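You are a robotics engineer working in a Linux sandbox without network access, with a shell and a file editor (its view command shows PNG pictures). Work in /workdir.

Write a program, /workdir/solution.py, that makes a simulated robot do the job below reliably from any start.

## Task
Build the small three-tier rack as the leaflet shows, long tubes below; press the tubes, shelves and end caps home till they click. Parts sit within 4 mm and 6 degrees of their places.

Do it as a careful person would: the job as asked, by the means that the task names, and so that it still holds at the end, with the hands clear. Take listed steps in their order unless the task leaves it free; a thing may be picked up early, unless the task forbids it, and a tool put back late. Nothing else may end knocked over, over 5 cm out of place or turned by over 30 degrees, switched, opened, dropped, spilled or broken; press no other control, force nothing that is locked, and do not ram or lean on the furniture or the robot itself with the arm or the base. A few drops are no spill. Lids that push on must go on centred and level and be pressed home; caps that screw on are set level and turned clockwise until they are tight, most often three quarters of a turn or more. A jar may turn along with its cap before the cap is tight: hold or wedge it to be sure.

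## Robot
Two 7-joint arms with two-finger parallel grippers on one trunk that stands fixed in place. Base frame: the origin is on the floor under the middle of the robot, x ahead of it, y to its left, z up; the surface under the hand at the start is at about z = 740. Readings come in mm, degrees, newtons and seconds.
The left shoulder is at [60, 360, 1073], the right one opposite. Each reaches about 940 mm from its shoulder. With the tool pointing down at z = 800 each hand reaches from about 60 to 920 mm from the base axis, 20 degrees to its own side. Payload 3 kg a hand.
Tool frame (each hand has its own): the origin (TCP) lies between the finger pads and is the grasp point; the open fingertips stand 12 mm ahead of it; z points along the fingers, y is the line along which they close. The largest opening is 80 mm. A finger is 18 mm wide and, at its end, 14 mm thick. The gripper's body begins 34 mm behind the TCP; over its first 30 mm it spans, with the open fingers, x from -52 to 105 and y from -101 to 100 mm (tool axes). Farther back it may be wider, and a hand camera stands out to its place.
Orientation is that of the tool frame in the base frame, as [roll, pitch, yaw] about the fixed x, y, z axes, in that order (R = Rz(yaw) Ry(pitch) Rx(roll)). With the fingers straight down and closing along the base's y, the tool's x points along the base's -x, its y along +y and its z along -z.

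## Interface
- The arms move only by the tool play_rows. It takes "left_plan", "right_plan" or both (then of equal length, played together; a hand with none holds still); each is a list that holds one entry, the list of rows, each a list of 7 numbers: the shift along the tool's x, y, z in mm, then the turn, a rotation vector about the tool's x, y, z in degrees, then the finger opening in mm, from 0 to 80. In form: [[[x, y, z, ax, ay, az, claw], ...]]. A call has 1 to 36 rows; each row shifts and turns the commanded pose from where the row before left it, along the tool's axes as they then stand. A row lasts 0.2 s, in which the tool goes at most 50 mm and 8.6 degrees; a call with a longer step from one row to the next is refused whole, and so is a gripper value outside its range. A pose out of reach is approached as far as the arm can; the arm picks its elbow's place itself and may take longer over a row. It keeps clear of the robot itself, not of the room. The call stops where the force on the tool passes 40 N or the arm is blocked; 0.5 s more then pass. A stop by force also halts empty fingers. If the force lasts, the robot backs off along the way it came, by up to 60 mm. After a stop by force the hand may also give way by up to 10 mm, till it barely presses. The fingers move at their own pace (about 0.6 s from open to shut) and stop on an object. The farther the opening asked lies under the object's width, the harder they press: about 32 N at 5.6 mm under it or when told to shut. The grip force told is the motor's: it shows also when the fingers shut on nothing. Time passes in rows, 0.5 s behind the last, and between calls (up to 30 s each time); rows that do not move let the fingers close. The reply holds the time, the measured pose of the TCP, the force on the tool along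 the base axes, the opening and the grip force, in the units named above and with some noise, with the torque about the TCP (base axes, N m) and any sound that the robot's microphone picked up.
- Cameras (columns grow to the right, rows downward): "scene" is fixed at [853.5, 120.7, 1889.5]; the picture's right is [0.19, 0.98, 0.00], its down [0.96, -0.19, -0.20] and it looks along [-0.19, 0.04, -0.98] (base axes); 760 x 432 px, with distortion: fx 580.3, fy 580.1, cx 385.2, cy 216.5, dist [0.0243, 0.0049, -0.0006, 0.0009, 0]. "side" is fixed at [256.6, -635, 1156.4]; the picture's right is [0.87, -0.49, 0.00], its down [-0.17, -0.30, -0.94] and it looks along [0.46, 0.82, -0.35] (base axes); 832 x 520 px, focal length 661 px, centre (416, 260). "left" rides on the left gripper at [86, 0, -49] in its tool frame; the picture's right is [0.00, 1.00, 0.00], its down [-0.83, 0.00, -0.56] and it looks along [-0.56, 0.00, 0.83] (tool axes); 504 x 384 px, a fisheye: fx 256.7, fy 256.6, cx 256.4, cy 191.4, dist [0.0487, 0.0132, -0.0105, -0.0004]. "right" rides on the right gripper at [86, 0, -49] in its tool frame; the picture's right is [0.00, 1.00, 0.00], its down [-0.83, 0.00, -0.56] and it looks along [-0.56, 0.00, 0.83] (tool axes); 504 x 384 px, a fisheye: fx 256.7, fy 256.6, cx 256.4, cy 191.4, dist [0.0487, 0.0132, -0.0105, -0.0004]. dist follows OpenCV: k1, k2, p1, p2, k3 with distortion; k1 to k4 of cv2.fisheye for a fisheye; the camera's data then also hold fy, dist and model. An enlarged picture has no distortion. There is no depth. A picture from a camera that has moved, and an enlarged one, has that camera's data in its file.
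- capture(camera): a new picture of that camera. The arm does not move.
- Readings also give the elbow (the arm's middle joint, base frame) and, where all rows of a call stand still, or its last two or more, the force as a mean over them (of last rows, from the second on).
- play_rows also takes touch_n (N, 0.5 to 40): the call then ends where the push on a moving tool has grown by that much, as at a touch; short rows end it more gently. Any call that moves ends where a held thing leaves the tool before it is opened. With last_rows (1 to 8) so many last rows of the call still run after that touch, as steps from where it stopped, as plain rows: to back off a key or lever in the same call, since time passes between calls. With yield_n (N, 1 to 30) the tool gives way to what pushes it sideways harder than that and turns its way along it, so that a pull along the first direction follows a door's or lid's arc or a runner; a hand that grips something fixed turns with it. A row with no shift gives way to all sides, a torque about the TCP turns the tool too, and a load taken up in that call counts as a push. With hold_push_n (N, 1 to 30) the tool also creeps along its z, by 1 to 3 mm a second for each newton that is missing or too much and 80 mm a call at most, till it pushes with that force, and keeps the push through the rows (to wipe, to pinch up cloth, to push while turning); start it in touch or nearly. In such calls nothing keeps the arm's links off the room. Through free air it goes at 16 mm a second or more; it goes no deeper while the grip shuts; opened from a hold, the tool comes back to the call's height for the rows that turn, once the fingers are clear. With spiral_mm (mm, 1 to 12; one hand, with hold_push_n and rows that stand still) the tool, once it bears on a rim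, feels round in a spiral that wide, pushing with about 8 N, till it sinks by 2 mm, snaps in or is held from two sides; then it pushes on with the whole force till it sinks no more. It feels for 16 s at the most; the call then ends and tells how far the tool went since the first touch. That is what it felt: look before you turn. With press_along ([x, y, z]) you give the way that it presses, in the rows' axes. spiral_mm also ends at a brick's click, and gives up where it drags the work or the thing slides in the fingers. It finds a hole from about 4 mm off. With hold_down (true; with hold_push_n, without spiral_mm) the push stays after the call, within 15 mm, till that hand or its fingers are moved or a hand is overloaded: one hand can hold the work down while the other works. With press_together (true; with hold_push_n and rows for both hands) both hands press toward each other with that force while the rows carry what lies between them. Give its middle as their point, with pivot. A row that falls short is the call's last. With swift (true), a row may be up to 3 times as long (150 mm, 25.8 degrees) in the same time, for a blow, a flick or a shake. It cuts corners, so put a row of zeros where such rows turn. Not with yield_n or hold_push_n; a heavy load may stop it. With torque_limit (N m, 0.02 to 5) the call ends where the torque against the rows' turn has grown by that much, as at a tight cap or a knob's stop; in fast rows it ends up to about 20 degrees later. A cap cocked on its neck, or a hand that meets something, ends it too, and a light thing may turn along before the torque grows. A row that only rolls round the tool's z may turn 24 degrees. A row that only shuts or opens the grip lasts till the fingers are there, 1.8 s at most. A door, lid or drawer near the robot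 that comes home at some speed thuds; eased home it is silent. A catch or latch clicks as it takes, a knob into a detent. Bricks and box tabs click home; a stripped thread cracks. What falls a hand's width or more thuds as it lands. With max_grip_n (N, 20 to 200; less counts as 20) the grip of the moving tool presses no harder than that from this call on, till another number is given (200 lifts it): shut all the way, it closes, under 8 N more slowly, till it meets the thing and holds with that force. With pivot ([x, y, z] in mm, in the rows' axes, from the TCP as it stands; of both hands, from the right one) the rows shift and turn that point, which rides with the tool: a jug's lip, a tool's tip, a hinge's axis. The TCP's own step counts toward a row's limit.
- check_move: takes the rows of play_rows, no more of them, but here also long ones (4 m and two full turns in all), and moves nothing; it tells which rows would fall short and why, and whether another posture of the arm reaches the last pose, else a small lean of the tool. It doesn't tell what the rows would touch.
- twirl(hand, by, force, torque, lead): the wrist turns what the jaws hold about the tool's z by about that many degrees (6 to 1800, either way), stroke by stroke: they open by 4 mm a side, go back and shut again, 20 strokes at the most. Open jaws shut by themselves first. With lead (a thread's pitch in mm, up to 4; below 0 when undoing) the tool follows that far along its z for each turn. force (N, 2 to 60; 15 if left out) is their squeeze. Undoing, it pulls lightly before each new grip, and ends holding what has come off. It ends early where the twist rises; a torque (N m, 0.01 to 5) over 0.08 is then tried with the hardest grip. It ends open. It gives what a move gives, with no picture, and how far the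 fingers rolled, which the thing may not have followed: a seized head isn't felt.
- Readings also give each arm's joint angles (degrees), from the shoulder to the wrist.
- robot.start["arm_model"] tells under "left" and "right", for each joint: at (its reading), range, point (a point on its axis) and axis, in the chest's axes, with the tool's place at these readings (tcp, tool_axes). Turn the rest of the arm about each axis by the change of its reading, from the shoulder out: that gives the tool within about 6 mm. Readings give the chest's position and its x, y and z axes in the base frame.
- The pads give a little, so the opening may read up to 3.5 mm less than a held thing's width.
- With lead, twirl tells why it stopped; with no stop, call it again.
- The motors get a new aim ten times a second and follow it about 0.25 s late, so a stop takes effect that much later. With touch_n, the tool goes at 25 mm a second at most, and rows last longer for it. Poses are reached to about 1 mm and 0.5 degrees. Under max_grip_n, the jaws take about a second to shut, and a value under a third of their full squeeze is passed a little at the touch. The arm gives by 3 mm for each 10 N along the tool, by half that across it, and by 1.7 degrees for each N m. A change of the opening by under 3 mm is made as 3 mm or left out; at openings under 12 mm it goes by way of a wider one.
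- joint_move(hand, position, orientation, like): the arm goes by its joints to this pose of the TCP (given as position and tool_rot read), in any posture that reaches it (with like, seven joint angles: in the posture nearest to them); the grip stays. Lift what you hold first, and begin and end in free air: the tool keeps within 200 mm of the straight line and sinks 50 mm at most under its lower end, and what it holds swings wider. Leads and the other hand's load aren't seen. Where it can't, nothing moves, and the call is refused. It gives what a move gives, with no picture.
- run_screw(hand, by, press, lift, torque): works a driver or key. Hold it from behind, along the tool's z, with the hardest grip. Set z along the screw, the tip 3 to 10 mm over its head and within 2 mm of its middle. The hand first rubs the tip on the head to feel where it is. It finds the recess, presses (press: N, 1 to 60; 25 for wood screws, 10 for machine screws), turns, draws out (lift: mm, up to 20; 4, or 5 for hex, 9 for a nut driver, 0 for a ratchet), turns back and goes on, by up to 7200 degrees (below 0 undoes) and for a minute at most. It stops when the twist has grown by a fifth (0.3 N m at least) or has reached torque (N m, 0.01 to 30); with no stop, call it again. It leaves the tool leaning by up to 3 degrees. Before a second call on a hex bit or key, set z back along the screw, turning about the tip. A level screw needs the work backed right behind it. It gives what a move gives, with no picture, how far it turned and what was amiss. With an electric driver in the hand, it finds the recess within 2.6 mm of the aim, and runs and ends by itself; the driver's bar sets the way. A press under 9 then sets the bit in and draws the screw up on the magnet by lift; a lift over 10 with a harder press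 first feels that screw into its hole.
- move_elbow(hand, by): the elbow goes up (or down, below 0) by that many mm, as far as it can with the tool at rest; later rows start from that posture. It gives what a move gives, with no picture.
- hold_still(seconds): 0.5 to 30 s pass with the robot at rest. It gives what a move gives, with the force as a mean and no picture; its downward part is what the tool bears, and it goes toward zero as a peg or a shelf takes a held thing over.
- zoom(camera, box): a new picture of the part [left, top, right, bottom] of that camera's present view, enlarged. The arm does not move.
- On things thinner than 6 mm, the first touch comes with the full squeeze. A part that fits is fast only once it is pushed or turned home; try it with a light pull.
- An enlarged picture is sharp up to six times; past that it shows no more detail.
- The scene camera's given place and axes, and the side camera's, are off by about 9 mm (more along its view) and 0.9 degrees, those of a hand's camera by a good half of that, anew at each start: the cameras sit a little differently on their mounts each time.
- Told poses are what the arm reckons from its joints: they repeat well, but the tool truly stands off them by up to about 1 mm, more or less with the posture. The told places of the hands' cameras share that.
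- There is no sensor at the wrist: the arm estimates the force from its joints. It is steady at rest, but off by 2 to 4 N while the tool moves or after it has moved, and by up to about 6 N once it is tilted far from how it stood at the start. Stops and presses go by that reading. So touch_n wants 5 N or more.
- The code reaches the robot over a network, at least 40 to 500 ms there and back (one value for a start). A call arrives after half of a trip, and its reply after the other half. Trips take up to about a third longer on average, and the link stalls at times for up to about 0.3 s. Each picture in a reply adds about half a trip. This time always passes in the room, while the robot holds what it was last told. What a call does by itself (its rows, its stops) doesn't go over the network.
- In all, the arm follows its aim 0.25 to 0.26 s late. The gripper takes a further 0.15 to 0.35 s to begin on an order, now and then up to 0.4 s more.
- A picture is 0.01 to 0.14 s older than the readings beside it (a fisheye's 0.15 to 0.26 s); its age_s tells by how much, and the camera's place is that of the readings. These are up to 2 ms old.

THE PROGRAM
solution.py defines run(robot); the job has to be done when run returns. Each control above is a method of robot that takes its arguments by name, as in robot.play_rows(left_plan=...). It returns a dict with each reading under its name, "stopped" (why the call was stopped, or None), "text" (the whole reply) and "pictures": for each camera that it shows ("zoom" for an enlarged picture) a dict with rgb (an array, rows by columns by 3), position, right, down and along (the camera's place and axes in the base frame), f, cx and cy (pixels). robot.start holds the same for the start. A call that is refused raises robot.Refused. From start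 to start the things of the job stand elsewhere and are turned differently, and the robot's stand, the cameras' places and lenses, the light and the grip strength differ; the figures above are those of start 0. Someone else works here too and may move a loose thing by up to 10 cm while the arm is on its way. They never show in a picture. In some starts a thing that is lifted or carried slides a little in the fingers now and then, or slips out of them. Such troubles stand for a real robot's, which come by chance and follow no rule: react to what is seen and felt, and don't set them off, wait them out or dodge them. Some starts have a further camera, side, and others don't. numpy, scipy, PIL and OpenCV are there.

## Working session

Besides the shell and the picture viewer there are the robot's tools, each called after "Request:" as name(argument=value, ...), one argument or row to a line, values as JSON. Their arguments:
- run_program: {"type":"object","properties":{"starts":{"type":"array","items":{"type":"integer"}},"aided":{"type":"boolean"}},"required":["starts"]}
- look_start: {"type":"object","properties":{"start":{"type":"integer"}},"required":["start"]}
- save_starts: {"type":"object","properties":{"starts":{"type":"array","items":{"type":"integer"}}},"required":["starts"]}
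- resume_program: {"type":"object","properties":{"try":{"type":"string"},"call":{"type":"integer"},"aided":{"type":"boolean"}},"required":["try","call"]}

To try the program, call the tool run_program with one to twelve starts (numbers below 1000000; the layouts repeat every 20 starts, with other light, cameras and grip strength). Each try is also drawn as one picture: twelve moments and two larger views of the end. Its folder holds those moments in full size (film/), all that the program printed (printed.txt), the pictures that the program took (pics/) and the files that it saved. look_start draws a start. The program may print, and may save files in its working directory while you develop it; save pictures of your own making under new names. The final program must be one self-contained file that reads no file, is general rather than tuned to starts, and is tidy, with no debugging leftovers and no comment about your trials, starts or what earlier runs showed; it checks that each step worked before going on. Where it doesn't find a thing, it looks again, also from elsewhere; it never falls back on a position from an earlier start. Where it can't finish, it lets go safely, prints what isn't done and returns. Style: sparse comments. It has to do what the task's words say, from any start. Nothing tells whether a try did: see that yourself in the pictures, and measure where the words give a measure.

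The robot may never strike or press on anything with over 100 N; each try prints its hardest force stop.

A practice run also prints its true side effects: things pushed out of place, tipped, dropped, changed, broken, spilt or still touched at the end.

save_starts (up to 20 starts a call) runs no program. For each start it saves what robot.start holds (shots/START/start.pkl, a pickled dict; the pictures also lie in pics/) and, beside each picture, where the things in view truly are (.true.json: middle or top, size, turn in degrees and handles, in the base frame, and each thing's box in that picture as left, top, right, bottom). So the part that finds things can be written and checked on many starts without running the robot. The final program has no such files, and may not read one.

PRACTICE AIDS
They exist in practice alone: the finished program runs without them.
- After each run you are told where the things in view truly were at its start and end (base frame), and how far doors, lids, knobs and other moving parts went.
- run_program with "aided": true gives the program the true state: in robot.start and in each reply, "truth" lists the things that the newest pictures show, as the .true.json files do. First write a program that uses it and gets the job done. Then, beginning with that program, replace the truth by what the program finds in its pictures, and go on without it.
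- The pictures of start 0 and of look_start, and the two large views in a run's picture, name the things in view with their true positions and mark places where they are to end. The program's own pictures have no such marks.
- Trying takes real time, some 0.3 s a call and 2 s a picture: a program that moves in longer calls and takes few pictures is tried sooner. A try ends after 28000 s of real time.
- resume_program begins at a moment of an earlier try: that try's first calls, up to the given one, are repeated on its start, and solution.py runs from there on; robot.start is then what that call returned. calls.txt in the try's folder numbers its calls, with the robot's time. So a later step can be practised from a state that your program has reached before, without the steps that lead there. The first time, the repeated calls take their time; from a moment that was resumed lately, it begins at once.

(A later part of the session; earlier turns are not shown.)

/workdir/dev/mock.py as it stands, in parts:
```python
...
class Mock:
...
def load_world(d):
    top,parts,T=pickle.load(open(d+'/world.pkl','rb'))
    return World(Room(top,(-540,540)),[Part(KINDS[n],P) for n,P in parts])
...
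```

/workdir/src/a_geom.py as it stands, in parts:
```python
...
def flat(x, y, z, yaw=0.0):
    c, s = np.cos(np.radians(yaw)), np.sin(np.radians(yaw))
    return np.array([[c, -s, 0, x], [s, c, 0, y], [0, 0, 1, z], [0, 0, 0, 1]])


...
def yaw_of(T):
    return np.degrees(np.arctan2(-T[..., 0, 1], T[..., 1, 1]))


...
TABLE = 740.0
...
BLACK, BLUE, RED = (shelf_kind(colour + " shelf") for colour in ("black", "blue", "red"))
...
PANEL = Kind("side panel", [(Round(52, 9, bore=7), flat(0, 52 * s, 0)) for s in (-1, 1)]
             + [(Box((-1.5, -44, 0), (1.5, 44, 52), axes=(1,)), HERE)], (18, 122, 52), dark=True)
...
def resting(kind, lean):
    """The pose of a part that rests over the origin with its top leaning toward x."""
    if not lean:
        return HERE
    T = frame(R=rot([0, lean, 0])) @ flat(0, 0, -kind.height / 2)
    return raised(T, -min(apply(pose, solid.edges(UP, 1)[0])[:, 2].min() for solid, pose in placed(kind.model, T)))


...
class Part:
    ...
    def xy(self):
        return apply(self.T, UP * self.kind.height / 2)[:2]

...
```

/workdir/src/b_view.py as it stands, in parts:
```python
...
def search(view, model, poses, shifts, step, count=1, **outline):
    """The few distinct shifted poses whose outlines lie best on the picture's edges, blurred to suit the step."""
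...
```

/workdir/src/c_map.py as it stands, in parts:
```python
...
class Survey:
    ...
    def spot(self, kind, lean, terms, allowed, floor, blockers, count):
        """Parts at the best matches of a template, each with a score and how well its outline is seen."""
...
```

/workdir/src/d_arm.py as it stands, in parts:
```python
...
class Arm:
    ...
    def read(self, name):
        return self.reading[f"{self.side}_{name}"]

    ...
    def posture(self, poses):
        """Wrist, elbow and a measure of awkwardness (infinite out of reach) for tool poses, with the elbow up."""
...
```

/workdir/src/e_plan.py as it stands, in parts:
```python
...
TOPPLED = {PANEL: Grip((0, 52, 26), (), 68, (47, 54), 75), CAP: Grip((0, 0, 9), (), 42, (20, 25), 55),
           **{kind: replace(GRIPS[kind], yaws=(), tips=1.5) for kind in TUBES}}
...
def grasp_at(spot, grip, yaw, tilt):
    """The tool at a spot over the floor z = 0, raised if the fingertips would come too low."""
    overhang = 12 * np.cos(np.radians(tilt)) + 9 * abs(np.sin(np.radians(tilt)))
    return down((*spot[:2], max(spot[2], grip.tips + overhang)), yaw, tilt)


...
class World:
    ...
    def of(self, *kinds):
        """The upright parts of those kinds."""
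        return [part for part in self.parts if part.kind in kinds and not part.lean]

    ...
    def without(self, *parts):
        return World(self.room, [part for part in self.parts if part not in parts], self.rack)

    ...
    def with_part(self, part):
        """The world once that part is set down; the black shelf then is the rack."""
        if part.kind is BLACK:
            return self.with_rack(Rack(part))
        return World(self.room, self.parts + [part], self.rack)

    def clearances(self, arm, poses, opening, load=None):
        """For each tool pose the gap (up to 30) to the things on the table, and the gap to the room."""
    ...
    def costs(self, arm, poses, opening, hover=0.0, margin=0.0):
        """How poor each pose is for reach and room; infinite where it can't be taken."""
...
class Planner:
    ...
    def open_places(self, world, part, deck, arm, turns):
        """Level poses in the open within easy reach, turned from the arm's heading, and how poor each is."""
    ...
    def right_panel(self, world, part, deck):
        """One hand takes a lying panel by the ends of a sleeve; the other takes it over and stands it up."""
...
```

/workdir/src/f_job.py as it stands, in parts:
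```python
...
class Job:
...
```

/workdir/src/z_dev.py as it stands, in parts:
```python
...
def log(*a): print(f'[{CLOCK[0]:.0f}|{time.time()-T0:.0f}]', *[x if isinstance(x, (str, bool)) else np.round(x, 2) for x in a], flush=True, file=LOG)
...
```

```bash
cd /workdir; python3 - <<'E'
import glob,re,os
for f in sorted(glob.glob('runs/*/log.txt')):
    L=open(f).read().splitlines()
    out=[]
    for i,l in enumerate(L):
        if 'left the fingers' in l and 'TROUBLE' in l:
            real = not any('DROP' in x for x in L[max(0,i-6):i])
            kind=re.search(r'the (.*) left',l).group(1)
            # next good inspect of that kind
            res='?'
            for x in L[i+1:]:
                m=re.search(r'INSPECT '+kind+r' ([\d.]+) \[.*?\] (\d+)',x)
                if m and float(m.group(1))>.43: res=m.group(2); break
                if 'PICK' in x: break
            out.append(('R:' if real else 'h:')+kind.split()[-1]+res)
    if out: print(f[5:-8],*out)
E
grep -h 'INSPECT end cap' runs/*/log.txt | grep tilt | awk '$5>0.45' | sed -E 's/.*\] ([0-9]+) .*tilt ([0-9]+).*/\1 \2/' | sort | uniq -c
```

```text
028_start60 R:cap? R:cap?
029_start66 R:shelf?
029_start69 R:panel? R:cap?
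029_start71 R:panel?
029_start72 R:panel? R:shelf?
029_start74 R:panel? R:cap?
031_start80 h:panel?
031_start81 h:panel? h:cap?
031_start82 h:shelf?
031_start83 h:panel?
031_start84 h:panel?
031_start85 h:cap?
031_start86 h:panel?
031_start87 h:panel?
032_start89 h:panel? h:panel? h:panel?
032_start92 h:panel? h:shelf? h:panel? h:cap?
032_start94 R:shelf? R:cap?
032_start97 h:cap?
033_start100 R:cap? h:cap? h:tube?
033_start101 R:panel? R:panel? h:panel? R:panel? R:panel? R:panel? R:panel? R:panel?
033_start102 h:panel? R:panel? R:panel?
033_start103 h:panel? h:panel? h:cap?
033_start104 h:panel? h:panel? h:cap?
033_start105 h:cap? h:panel? R:panel? R:panel? R:panel? R:panel? h:tube?
033_start106 h:panel?
033_start107 h:tube?
035_start108 h:panel90 h:panel90 R:shelf? R:cap0 R:cap0 R:cap0
035_start109 h:panel90 h:panel? R:tube? R:rack?
035_start110 h:panel0 h:panel0
035_start111 h:cap90 h:cap90
035_start112 h:panel0 h:panel90
035_start113 h:cap180 h:tube90
035_start114 h:panel90 h:panel90
035_start115 h:cap134 h:panel90
      5 0 0
     11 90 0
```

```bash
cd /workdir; cat dev/lib.py dev/mock.py dev/m_right.py; grep -E 'WORLD|site' runs/035_start114/log.txt | tail -8 | cut -c1-330
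```

```text
import sys,pickle,json,glob,time,os
exec(''.join(open(f).read() for f in sorted(glob.glob('/workdir/src/[a-y]_*.py'))))
np.set_printoptions(precision=2,suppress=True,linewidth=180)
VERB=[True]
def log(*a):
    if VERB[0]: print('   ',*[x if isinstance(x,(str,bool)) else np.round(x,2) for x in a])
def show(*a): pass
versus=lambda *a: ''
trace=map_picture=show_world=keep_views=checkpoint=show
def from_pics(d):
    E={k:np.zeros(6) for k in('left','right')}; V=[]; RC=Rotation.from_matrix(np.c_[[0,1,0],[-.8269,0,-.5624],[-.5624,0,.8269]]).as_matrix()
    for f in sorted(glob.glob(d+'/pics/*.json')):
        side=f.split('_')[-1][:-5]
        if side in E and '/000_' not in f:
            p=json.load(open(f)); p['rgb']=cv2.imread(f[:-5]+'.png')[:,:,::-1].copy()
            V.append(View(p,camera_pose(p)@inv(frame((86,0,-49.4),RC)),80,E[side]))
    return V
def overlay(view,*items,z=1):
    im=cv2.resize(np.ascontiguousarray(view.picture['rgb'][:,:,::-1]),None,fx=z,fy=z,interpolation=cv2.INTER_CUBIC)
    for model,T in items:
        P,_=view.outline(model,T)
        for u in (view.project(apply(T,P))+.5)*z-.5: cv2.circle(im,(int(u[0]*16),int(u[1]*16)),10,(0,255,255),-1,cv2.LINE_AA,4)
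    return im
def cases(runs,tag,name):
    """saved (view, T, logline) for pictures of that tag whose log line mentions name"""
    out=[]
    for d in sorted(sum((glob.glob('/workdir/runs/'+r) for r in runs.split()),[])):
        L=open(d+'/log.txt').read().splitlines()
        for i,l in enumerate(L):
            if ' pic o' in l and l.endswith(tag):
                line=L[i-1] if tag=='held' else L[i+1]
                f=d+'/'+l.split()[-1]+'.pkl'
                if name in line and os.path.exists(f):
                    p,tool,err,half,Ts=pickle.load(open(f,'rb')); v=View(p,tool,2*abs(half+15),err); v.file=f[14:-4]; v.after=L[i+1]; out.append((v,Ts[0],line))
    return out
exec(open('/workdir/dev/lib.py').read())
import traceback
KINDS={k.name:k for k in (BLACK,BLUE,RED,LONG,SHORT,PANEL,CAP,BLOCK)}
S0=pickle.load(open('/workdir/shots/0/start.pkl','rb'))
class Mock:
    class Refused(Exception): pass
    def __init__(s):
        s.start=dict(S0); s.P={'left':down((470,90,1100)),'right':down((470,-90,1100))}; s.P['left']=down((390,390,1130)); s.w={'left':80,'right':80}; s.rows=0; s.start.update(s.read()); s.paths=[]
    def read(s):
        r={'stopped':None,'heard':'snap','time_s':0}
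        for k,T in s.P.items():
            r.update({k+'_position':T[:3,3].copy(),k+'_tool_rot':Rotation.from_matrix(T[:3,:3]).as_euler('xyz',degrees=True),k+'_grip_width':s.w[k],k+'_joint angles':[0]*7,k+'_force':np.zeros(3),k+'_wrist_torque':np.zeros(3)})
        return r
    def play_rows(s,left_plan=None,right_plan=None,**o):
        k='left' if left_plan else 'right'; rows=(left_plan or right_plan)[0]; assert len(rows)<=36
        path=[]
        for r in rows:
            assert norm(r[:3])<=50 and norm(r[3:6])<=8.6,r
            s.P[k]=s.P[k]@twist(r[:6]); s.w[k]=r[6]; s.rows+=1; path.append(s.P[k])
        s.hook(k,np.array(path))
        return s.read()
class Dummy:
    def __init__(s,T): s.tool=T
Arm.look=lambda s,points=None: Dummy(s.pose)
Arm.holds=lambda s: True
Job.measure_load=lambda *a: None
def _on_seat(s,arm,kind,seat):
    s.count_in(kind,seat,True); return True
Job.find_on_seat=_on_seat
Job.lies_level=lambda *a: True
def locate(views,model,T,*a,**k): return T,.9
def fit(views,model,T,*a,**k): return T,.9
def locate_part(views,part,*a,**k): return part.T,.9
def load_world(d):
    top,parts,T=pickle.load(open(d+'/world.pkl','rb'))
    return World(Room(top,(-540,540)),[Part(KINDS[n],P) for n,P in parts])
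def draw(w,extra=()):
    im=np.dstack([w.room.top*70]*3).astype(np.uint8); col={BLACK:(255,255,255),BLUE:(255,128,0),RED:(0,0,255),PANEL:(0,255,0),CAP:(0,255,255)}
    for p,c,th in [(p,col.get(p.kind,(0,128,255)),1) for p in w.parts]+list(extra):
        q=(apply(p.T,p.kind.box.corners()[[0,2,6,4]])[:,:2]-ORIGIN)/CELL; cv2.polylines(im,[np.int32(q[:,::-1].round())],True,c,th)
    return np.ascontiguousarray(im[::-1,::-1][40:,20:-20])
def trial(d,verb=False):
    VERB[0]=False; L=[]
    def lg(*a):
        L.append(a)
        if verb and a[0] not in('seen','held','rack','align','short','press','pressed','level','DONE','gripped'): print('   ',*[x if isinstance(x,(str,bool)) else np.round(x,1) for x in a])
    globals()['log']=lg
    r=Mock(); job=Job(r); job.world=load_world(d); w0=World(job.world.room,[Part(p.kind,p.T.copy()) for p in job.world.parts]); bad=[0]; wall=[99]
    def hook(k,path):
        a=job.arms[k=='right']; bad[0]+=int(np.isinf(a.posture(path)[2]).sum()); wall[0]=min(wall[0],job.world.without(*job.world.parts).with_rack(None).clearances(a,path,a.opening,a.load)[1].min())
    r.hook=hook; t=time.time(); msg='ok'; extra=[]; extra2=[]; t1=0
    try:
        for n in range(45):
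            job.step()
            if n==0: t1=time.time()-t
            if job.world.rack and not extra: extra=[(Part(BLACK,job.world.rack.deck.T),(255,0,255),2)]
            extra2+=[(Part(p.kind,p.T),(255,0,255),1) for p in job.world.of(PANEL,CAP) if not any(norm(p.xy-q.xy)<1 for q in w0.parts)]
            if not job.todo and not job.to_press: break
        else: msg='FAIL moves'
    except Trouble as e: msg='FAIL '+str(e)+f' ({len(job.todo)} left)'
    picks=[a for a in L if a[0]=='PICK']
    print(d[-7:],msg,f'{t1:.0f}/{time.time()-t:.0f}s rows',r.rows,'asides',sum(a[-1]=='ASIDE' for a in picks)-1,'unreach',bad[0],'wall',round(wall[0]),' '.join(f'{a[1][0] if a[1][:2] not in("bl","si") else a[1][:3]}{a[2][0].upper()}{"~"*(a[-1]=="ASIDE")}{"S"*(a[-2]=="SLEEVE")}{a[4]:.0f}'+(f'/{a[6]:.0f}' if a[6]>1 else '') for a in picks),flush=True)
    im=draw(w0,extra+extra2); cv2.putText(im,d[-2:],(5,20),0,.6,(255,255,255),1); return im
if __name__=='__main__':
    ds=[d for d in sorted(glob.glob('/workdir/runs/02[56]_*')) if len(sys.argv)<2 or d[-2:] in sys.argv[1:]]
    if len(ds)>2:
        from multiprocessing import Pool
        ims=Pool(2).map(trial,ds,1)
    else: ims=[trial(d,True) for d in ds]
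    while len(ims)%4: ims.append(ims[0]*0)
    cv2.imwrite('/workdir/v/mock.png',np.vstack([np.hstack(ims[i:i+4]) for i in range(0,len(ims),4)]))
import sys; sys.argv=['x']; __name__='m'
exec(open('/workdir/dev/mock.py').read())
VERB[0]=False
rng=np.random.default_rng(1)
ds=sorted(glob.glob('/workdir/runs/02[56]_*'))
for kind,lean in ((PANEL,90),(CAP,90),(CAP,134),(CAP,180),(LONG,90),(SHORT,90),(CAP,0),(PANEL,0)):
    out=[]; t=time.time()
    for n in range(20):
        r=Mock(); job=Job(r); w=load_world(ds[n]); 
        deck=Part(BLACK,flat(520,20,TABLE,rng.choice([90,75,105,0]))); rack=Rack(deck)
        todo=list(STEPS)
        for k in range({PANEL:12,CAP:15,LONG:2,SHORT:9}[kind]): rack=rack.plus(todo[0],rack.seats(todo[0])[0]); todo.pop(0)
        keep=w.of(BLOCK)+[p for p in w.of(RED,BLUE) if p.kind in todo]
        while True:
            p=Part(kind,flat(rng.uniform(400,760),rng.uniform(-250,400),TABLE,rng.uniform(0,360))@resting(kind,lean))
            gap=min(o.kind.box.distance(apply(inv(o.T),p.surface)*[1,1,0]).min() for o in keep+[deck])
            if gap>2 and w.room.edge_distance[cells(p.surface)].min()>5: break
        w=World(w.room,keep+[p],rack)
        m=job.planner.right(w,p,deck) if lean else job.planner.next_move(w,None,todo)
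        sh=''
        if not m:
            try: m2=job.planner.shift_rack(w,todo); sh=f' S{m2.cost:.0f}'+(f':{norm(m2.goal[:2,3]-deck.xy):.0f}mm left{job.planner.rehearse(w.with_rack(w.rack.moved_to(m2.goal)),None,todo,400)[0]}/{len(todo)}' if m2 else '')
            except Trouble as e: sh=str(e)
        rg=BLACK.box.distance(apply(inv(deck.T),p.surface)*[1,1,0]).min()
        out.append(f'{m.cost:.0f}'+('r' if m and lean and abs(lean_of(m.goal)-lean)<1 else '') + (f'({p.xy[0]:.0f},{p.xy[1]:.0f} g{gap:.0f} r{rg:.0f}{sh})' if not m else ''))
    print(kind.name,lean,f'{(time.time()-t)/20:.1f}s',' '.join(out),flush=True)
[497|1002] site [ 508. -106.] 120.0 8.2 18 0
[497|1007] site [490. -52.] 75.0 7.53 18 5.82
[497|1008] site [ 454. -124.] 90.0 8.34 18 0
[497|1011] site [544. -70.] 90.0 8.48 18 5.82
[497|1013] site [562. -16.] 90.0 8.61 18 6.65
[497|1017] site [454.  56.] 90.0 8.74 18 15.65
[497|1018] site [436. -34.] 90.0 8.75 18 0
[497|1022] site [508.   2.] 0.0 8.08 18 17.84
```

```bash
cd /workdir; grep -E 'WORLD' runs/035_start114/log.txt | tail -2 | cut -c1-530; ls runs/035_start114 | grep -E 'map|survey'; ls runs/035_start114/film | tail -3
```

```text
[428|798] WORLD o021 [('red s', 452, 510), ('blue ', 651, 540), ('tube ', 723, -26), ('black', 689, 272), ('side ', 581, -6), ('end c', 493, 164), ('end c', 475, 215), ('end c', 540, 246), ('end c', 362, 301), ('short', 701, 47), ('long ', 743, -99), ('short', 699, -1), ('short', 697, -49), ('short', 695, -97), ('long ', 745, -51), ('long ', 747, -3), ('long ', 749, 45), ('side ', 707, -232), ('side ', 486, 97), ('side ', 513, -263)]
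[497|950] WORLD o022 [('red s', 452, 509), ('blue ', 650, 539), ('tube ', 722, -26), ('black', 689, 272), ('side ', 581, -6), ('end c', 493, 164), ('end c', 475, 215), ('end c', 540, 246), ('end c', 362, 301), ('short', 701, 47), ('long ', 743, -99), ('short', 699, -1), ('short', 697, -49), ('short', 695, -97), ('long ', 745, -51), ('long ', 747, -3), ('long ', 749, 45), ('side ', 707, -232), ('side ', 486, 97), ('side ', 513, -263)]
o001_map.png
o010_map.png
o016_map.png
o020_map.png
o021_map.png
o022_map.png
survey000.pkl
survey009.pkl
survey013.pkl
survey017.pkl
survey020.pkl
survey021.pkl
09_360s.png
10_459s.png
11_530s.png
```

View /workdir/runs/035_start114/film/11_530s.png

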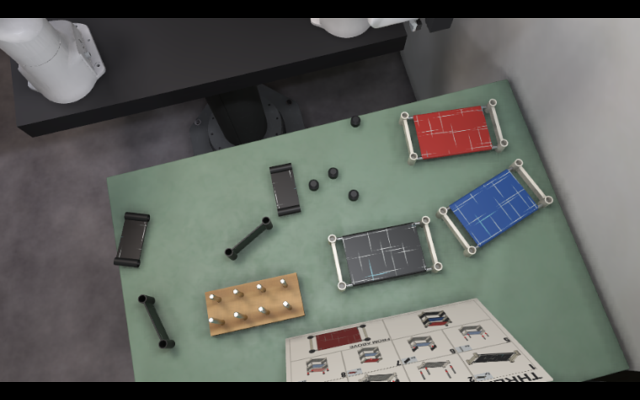

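```bash
cd /workdir; cat > dev/m114.py <<'E'
import sys; sys.argv=['x']; __name__='m'
exec(open('/workdir/dev/mock.py').read())
w=load_world('runs/035_start114'); job=Job(Mock())
for p in w.of(PANEL): print(p.xy,yaw_of(p.T))
old=[p for p in w.of(PANEL) if p.xy[0]<520]
w=w.without(*old).with_part(Part(PANEL,flat(707,-232,TABLE,0)))
a=Part(PANEL,flat(486,97,TABLE,87.3)@resting(PANEL,90)); b=Part(PANEL,flat(513,-263,TABLE,69.3)@resting(PANEL,90))
w=w.with_part(a).with_part(b); deck=Part(BLACK,flat(490,-52,TABLE,75))
for p in (a,b):
    m=job.planner.right_panel(w,p,deck); print(m.cost)
    grip=TOPPLED[PANEL]
    for arm in job.arms:
        options = [(yaw, tilt) for yaw in (-90, 90) for tilt in ((0, 10, 20, 30) if yaw < 0 else (-10, -20, -35))]
        tools = np.array([p.stand @ flat(0, 0, 0, turn) @ grasp_at((0, grip.spot[1], 0), grip, yaw, tilt) for turn in (0, 180) for yaw, tilt in options])
        print(arm.side,arm.posture(tools)[2], w.without(p).clearances(arm,tools,grip.opening)[0], w.without(p).costs(arm,tools,grip.opening,grip.hover),sep='\n')
        print(job.planner.open_places(w.without(p),p,deck,arm,(60,90,120))[1][::3])
E
OMP_NUM_THREADS=1 python3 dev/m114.py
```

```text
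[ 498.41 -218.54] 61.701407802131676
[426.99  30.68] 149.66034556345707
[ 479.15 -138.74] 85.92040544030745
[581.46  -6.23] 27.40342905109826
inf
left
[0.09 2.5  3.09  inf 4.22 4.81  inf 1.95 2.52 2.82 3.02 0.62 0.93 1.2 ]
[ 28.63  30.    12.21  -6.66  30.    30.    20.92  -3.5   -7.16 -12.03 -15.47  -7.16 -12.03 -18.27]
[0.09 2.5   inf  inf 4.22  inf  inf  inf  inf  inf  inf  inf  inf  inf]
[3.95 5.13]
right
[0.24 2.08  inf  inf 3.16  inf  inf 1.48 2.28 2.82 3.22 0.97 1.52 2.64]
[ 28.63  30.    12.21  -6.66  30.    30.    20.92  -3.5   -7.16 -12.03 -15.47  -7.16 -12.03 -18.27]
[1.37 3.21  inf  inf 4.3   inf  inf  inf  inf  inf  inf  inf  inf  inf]
[5.13 3.95]
inf
left
[0.1  0.98 2.72  inf 2.6  4.34  inf  inf  inf  inf  inf  inf  inf  inf]
[30.   30.   12.21 -6.66 30.   30.   20.92 30.   26.9  12.21 -6.66 30.   30.   20.92]
[inf inf inf inf inf inf inf inf inf inf inf inf inf inf]
[4.71 4.76]
right
[0.11 2.82 3.13  inf 4.41 4.72  inf 1.87 2.56 2.89 3.11 0.76 1.1  1.39]
[30.   30.   12.21 -6.66 30.   30.   20.92 30.   26.9  12.21 -6.66 30.   30.   20.92]
[0.11 2.82  inf  inf 4.41  inf  inf 1.87 2.56 3.33  inf 0.76 1.1  1.39]
[4.76 4.71]
```

```bash
cd /workdir; awk -F'[][|]' '($2>=1098 && $2<=1185) || ($2>=1456 && $2<=1640)' runs/035_start108/log.txt | grep -vE 'small|tubes|straight|site|close' | sed -E 's/\|[0-9]+\]/]/; s/ +/ /g' | cut -c1-200 | head -70; cat runs/035_start108/printed.txt | tail -30 | cut -c1-200
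```

```text
[1098] pic o082_down
[1098] pic o083_down
[1098] down 0.85 0.45 T[-0.6 -0.3 -0.4] tilt 0/0.0 dyaw 1
[1098] DONE side panel 6
[1098] TROUBLE no side panel that can be placed
[1144] pic o084_rack
[1144] rack 0.81 [560.42 -21.95 874.98] 89.16 [-3.23 -0.38 -0.02]
[1144] large red shelf 0.97 [0.56 0.26]
[1144] large tube block 0.48 [0.95]
[1144] WORLD o085 [('red s', 540, 474), ('tube ', 820, -169), ('end c', 542, 311), ('end c', 652, 308), ('end c', 652, 488), ('end c', 743, -305), ('side ', 558, 185)]
[1144] PICK rack right [560.42 -21.95] 0.08 -0.84 0.0 ASIDE
[1167] pic o086_pick
[1167] seen rack 0.6 [563.12 -21.7 740. ] 88.41 [2.7 0.25 0. ] T[-1.1 -0.3 29.5] tilt 0/0.0 dyaw 1
[1173] gripped 16.6 -1.9
[1177] TROUBLE the fingers missed the rack
[1456] pic o099_down
[1456] pic o100_down
[1456] down 0.78 0.05 T[ 1.1 -0.1 -0.1] tilt 180/0.0 dyaw -1
[1456] DONE side panel 5
[1456] PICK red shelf left [539.45 473.68] 1.56 4.61 0.0 
[1462] pic o101_pick
[1462] seen red shelf 0.8 [540.84 473.91 740.05] 94.59 [1.38 0.23 0. ] T[ 2.2 0.1 -0.1] tilt 0/0.0 dyaw -1
[1469] gripped 7.7 -0.35
[1470] .. left [549.6 369.5 796.3] [-0.21 0.09 -0.6 -0. 0. -0.1 ] [-1. -1.2 -3.4] 0.0 stopped in row 3 (left hand): the held thing left the tool; the commanded pose is now the {'stopped in row 3 (left
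[1470] TROUBLE the red shelf left the fingers
[1512] pic o102_rack
[1512] rack 0.79 [563.58 -49.28 874.98] 88.57 [-0.24 -0.81 -0.02]
[1512] large red shelf 0.96 [0.57 0.26]
[1512] large tube block 0.51 [0.95]
[1512] WORLD o103 [('red s', 540, 473), ('tube ', 821, -169), ('end c', 542, 311), ('end c', 652, 308), ('end c', 652, 488), ('end c', 743, -305)]
[1512] PICK red shelf left [540.33 473.42] 1.58 4.48 0.0 
[1532] pic o104_pick
[1532] seen red shelf 0.78 [541.05 473.31 740.07] 94.63 [ 0.72 -0.11 0. ] T[ 2. -0.3 -0.1] tilt 0/0.0 dyaw -1
[1537] .. left [550.2 370. 775.2] [ -0.78 1.29 -11.13 -0.1 0. -0.07] [-0.3 -2.1 -1.4] 13.1 stopped in row 7 (left hand): the force on the tool passed its limit at 40 N (the readings {'stopped in row 7
[1537] TROUBLE the fingers met something over the red shelf
[1581] pic o105_rack
[1581] rack 0.79 [563.78 -49.4 875. ] 88.58 [ 0.2 -0.12 -0. ]
[1581] large red shelf 0.96 [0.58 0.26]
[1581] large tube block 0.57 [0.94 0.59]
[1581] WORLD o106 [('red s', 540, 474), ('tube ', 821, -169), ('end c', 542, 311), ('end c', 652, 308), ('end c', 652, 488), ('end c', 743, -305)]
[1581] PICK red shelf left [540.11 473.92] 1.58 4.67 0.0 
[1603] pic o107_pick
[1603] seen red shelf 0.79 [541.2 474.33 740.07] 94.63 [1.09 0.4 0. ] T[ 1.8 -0.3 -0.1] tilt 0/0.0 dyaw -1
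[1609] gripped 7.7 -1.67
[1624] held red shelf 0.61 [ 0.14 0.32 0.15 0.15 0.32 -0.29]
[1624] pic o108_held
[1624] true T[-2.1 -0.7 -0. ] tilt 1/0.6 dyaw 0
[1624] pic o109_rack
[1624] rack 0.64 [563. -48.9 874.93] 88.51 [-0.78 0.5 -0.07]
[1624] align [-0.47 0.21 22. 0.33 0.45 0.21]
[1628] short -0.2 [ 0.3 -1.8 0.8] [ 0.38 0.03 -0.06]
[1628] held red shelf 0.63 [ 0.18 0.43 0.17 0.24 0.26 -0.25]
[1628] pic o110_held
[1628] true T[-1.6 -0.1 -0.2] tilt 0/0.3 dyaw 0
[1628] level 0.3 1.85
[1628] DONE red shelf 4
Trouble: the side panel left the fingers
Trouble: the side panel left the fingers
Trouble: no side panel that can be placed
Trouble: the fingers missed the rack
Trouble: the red shelf left the fingers
Trouble: the fingers met something over the red shelf
Trouble: the end cap left the fingers
Not found yet: tube block
Trouble: the end cap left the fingers
Not found yet: tube block
Trouble: the end cap left the fingers
Not found yet: tube block
Trouble: the end cap isn't where it was
Not found yet: tube block
The rack is built.
```

```bash
cd /workdir; python3 - <<'E'
import glob,re,numpy as np
np.set_printoptions(precision=1,suppress=True,linewidth=200)
E=[]
for f in sorted(glob.glob('runs/0[23]*/log.txt')):
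    if f[5:8]<'028': continue
    L=open(f).read().splitlines()
    for i,l in enumerate(L):
        m=re.search(r'seen (\w+) shelf ([\d.]+) \[.*?\] (-?[\d.]+) \[.*?\] T\[(.*?)\]',l)
        if m:
            pk=[x for x in L[:i] if 'PICK' in x][-1]; side=pk.split()[4]; gy=float(re.search(r'\] [\d.]+ (-?[\d.]+)',pk).group(1))
            d=np.array(m.group(4).split(),float); a=np.radians(gy); y=np.array([-np.sin(a),np.cos(a)]); x=np.array([np.cos(a),np.sin(a)])
            nxt=' '.join(L[i+1:i+4]); bad='met something' in nxt
            E.append((d[:2]@x,d[:2]@y,side=='left',bad))
            if bad: print(f,l[-90:],side,gy)
E=np.array(E); print(len(E)); 
for s in (0,1): print(s,E[E[:,2]==s][:,:2].mean(0),E[E[:,2]==s][:,:2].std(0),np.sort(E[E[:,2]==s][:,1])[[0,1,2,3,-4,-3,-2,-1]])
E
grep -h 'TROUBLE' runs/02[89]*/log.txt runs/03[012]*/log.txt | sed -E 's/.*TROUBLE //' | cut -c1-70 | sort | uniq -c | sort -rn
```

```text
runs/035_start108/log.txt 0.78 [541.05 473.31 740.07] 94.63 [ 0.72 -0.11  0.  ] T[ 2.  -0.3 -0.1] tilt 0/0.0 dyaw -1 left 4.48
127
0 [-11.9  -5. ] [23.8 10.8] [-26.5  -0.3   0.3   0.5  -0.3   0.3   0.5   1. ]
1 [2.4 1. ] [ 9.9 14.7] [-59.5 -46.9 -38.8  -1.5  47.4  60.   63.6  95.6]
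     15 the side panel left the fingers
      9 the end cap left the fingers
      9 the end cap isn't where it was
      8 the side panel isn't where it was
      4 the blue shelf isn't where it was
      4 no side panel that can be placed
      4 no end cap that can be placed
      3 the short tube isn't where it was
      3 the black shelf left the fingers
      3 the black shelf isn't where it was
      2 the long tube won't go onto its seat
      2 the left arm was stopped: stopped in row 6 (left hand): the arm was bl
      2 the fingers missed the end cap
      2 the blue shelf left the fingers
      1 the right arm fell short
      1 the red shelf isn't where it was
      1 the long tube isn't where it was
      1 the end cap won't go onto its seat
      1 the blue shelf won't go onto its seat
      1 something is under the end cap
      1 no way to place the side panel
```

```bash
cd /workdir; python3 - <<'E'
import glob,re,numpy as np
np.set_printoptions(precision=1,suppress=True,linewidth=200)
E=[]
for f in sorted(glob.glob('runs/0[23]*/log.txt')):
    if f[5:8]<'028': continue
    L=open(f).read().splitlines()
    for i,l in enumerate(L):
        m=re.search(r'seen (\w+) shelf ([\d.]+) \[.*?\] (-?[\d.]+) \[.*?\] T\[(.*?)\]',l)
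        if m:
            pk=[x for x in L[:i] if 'PICK' in x][-1]; side=pk.split()[4]; w=pk.split(']')[2].split(); gy=float(w[1]); tilt=float(w[2])
            d=np.array(m.group(4).split(),float); a=np.radians(gy); y=np.array([-np.sin(a),np.cos(a)]); x=np.array([np.cos(a),np.sin(a)])
            if np.linalg.norm(d)<6: E.append((d[:2]@x,d[:2]@y,side=='left',d[0],d[1],gy))
E=np.array(E); print(len(E)); 
for s in (0,1): print(s,(E[:,2]==s).sum(),E[E[:,2]==s].mean(0),E[E[:,2]==s].std(0),np.sort(E[E[:,2]==s][:,1])[[0,1,2,3,-4,-3,-2,-1]])
E
grep -E 'gripped' runs/035_start108/log.txt | wc -l; grep -E 'mount left' runs/035_start108/log.txt
```

```text
119
0 4 [-0.   0.4  0.  -0.5  0.3 19.4] [ 0.9  0.5  0.   0.8  0.3 40.5] [-0.3  0.3  0.5  1.  -0.3  0.3  0.5  1. ]
1 115 [ 0.3  0.   1.   0.2  0.1 -4.3] [ 0.8  0.7  0.   0.9  0.7 42.1] [-1.5 -1.5 -1.4 -1.3  1.3  1.3  1.4  1.4]
35
[65|99] mount left [-0.1  -0.14  2.34 -0.12  0.03 -0.  ] [756.4  138.82 740.16] 83.56 0.8
[70|105] mount left [-1.71 -0.38  1.91 -0.19  0.15  0.01] [757.55 138.53 740.28] 83.55 0.82
[77|110] mount left [-1.85  0.16  2.53 -0.05  0.15 -0.06] [757.69 138.39 739.48] 83.63 0.64
[86|116] mount left [-2.18  0.31  2.38 -0.01  0.22 -0.02] [757.63 138.3  739.61] 83.6 0.84
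```

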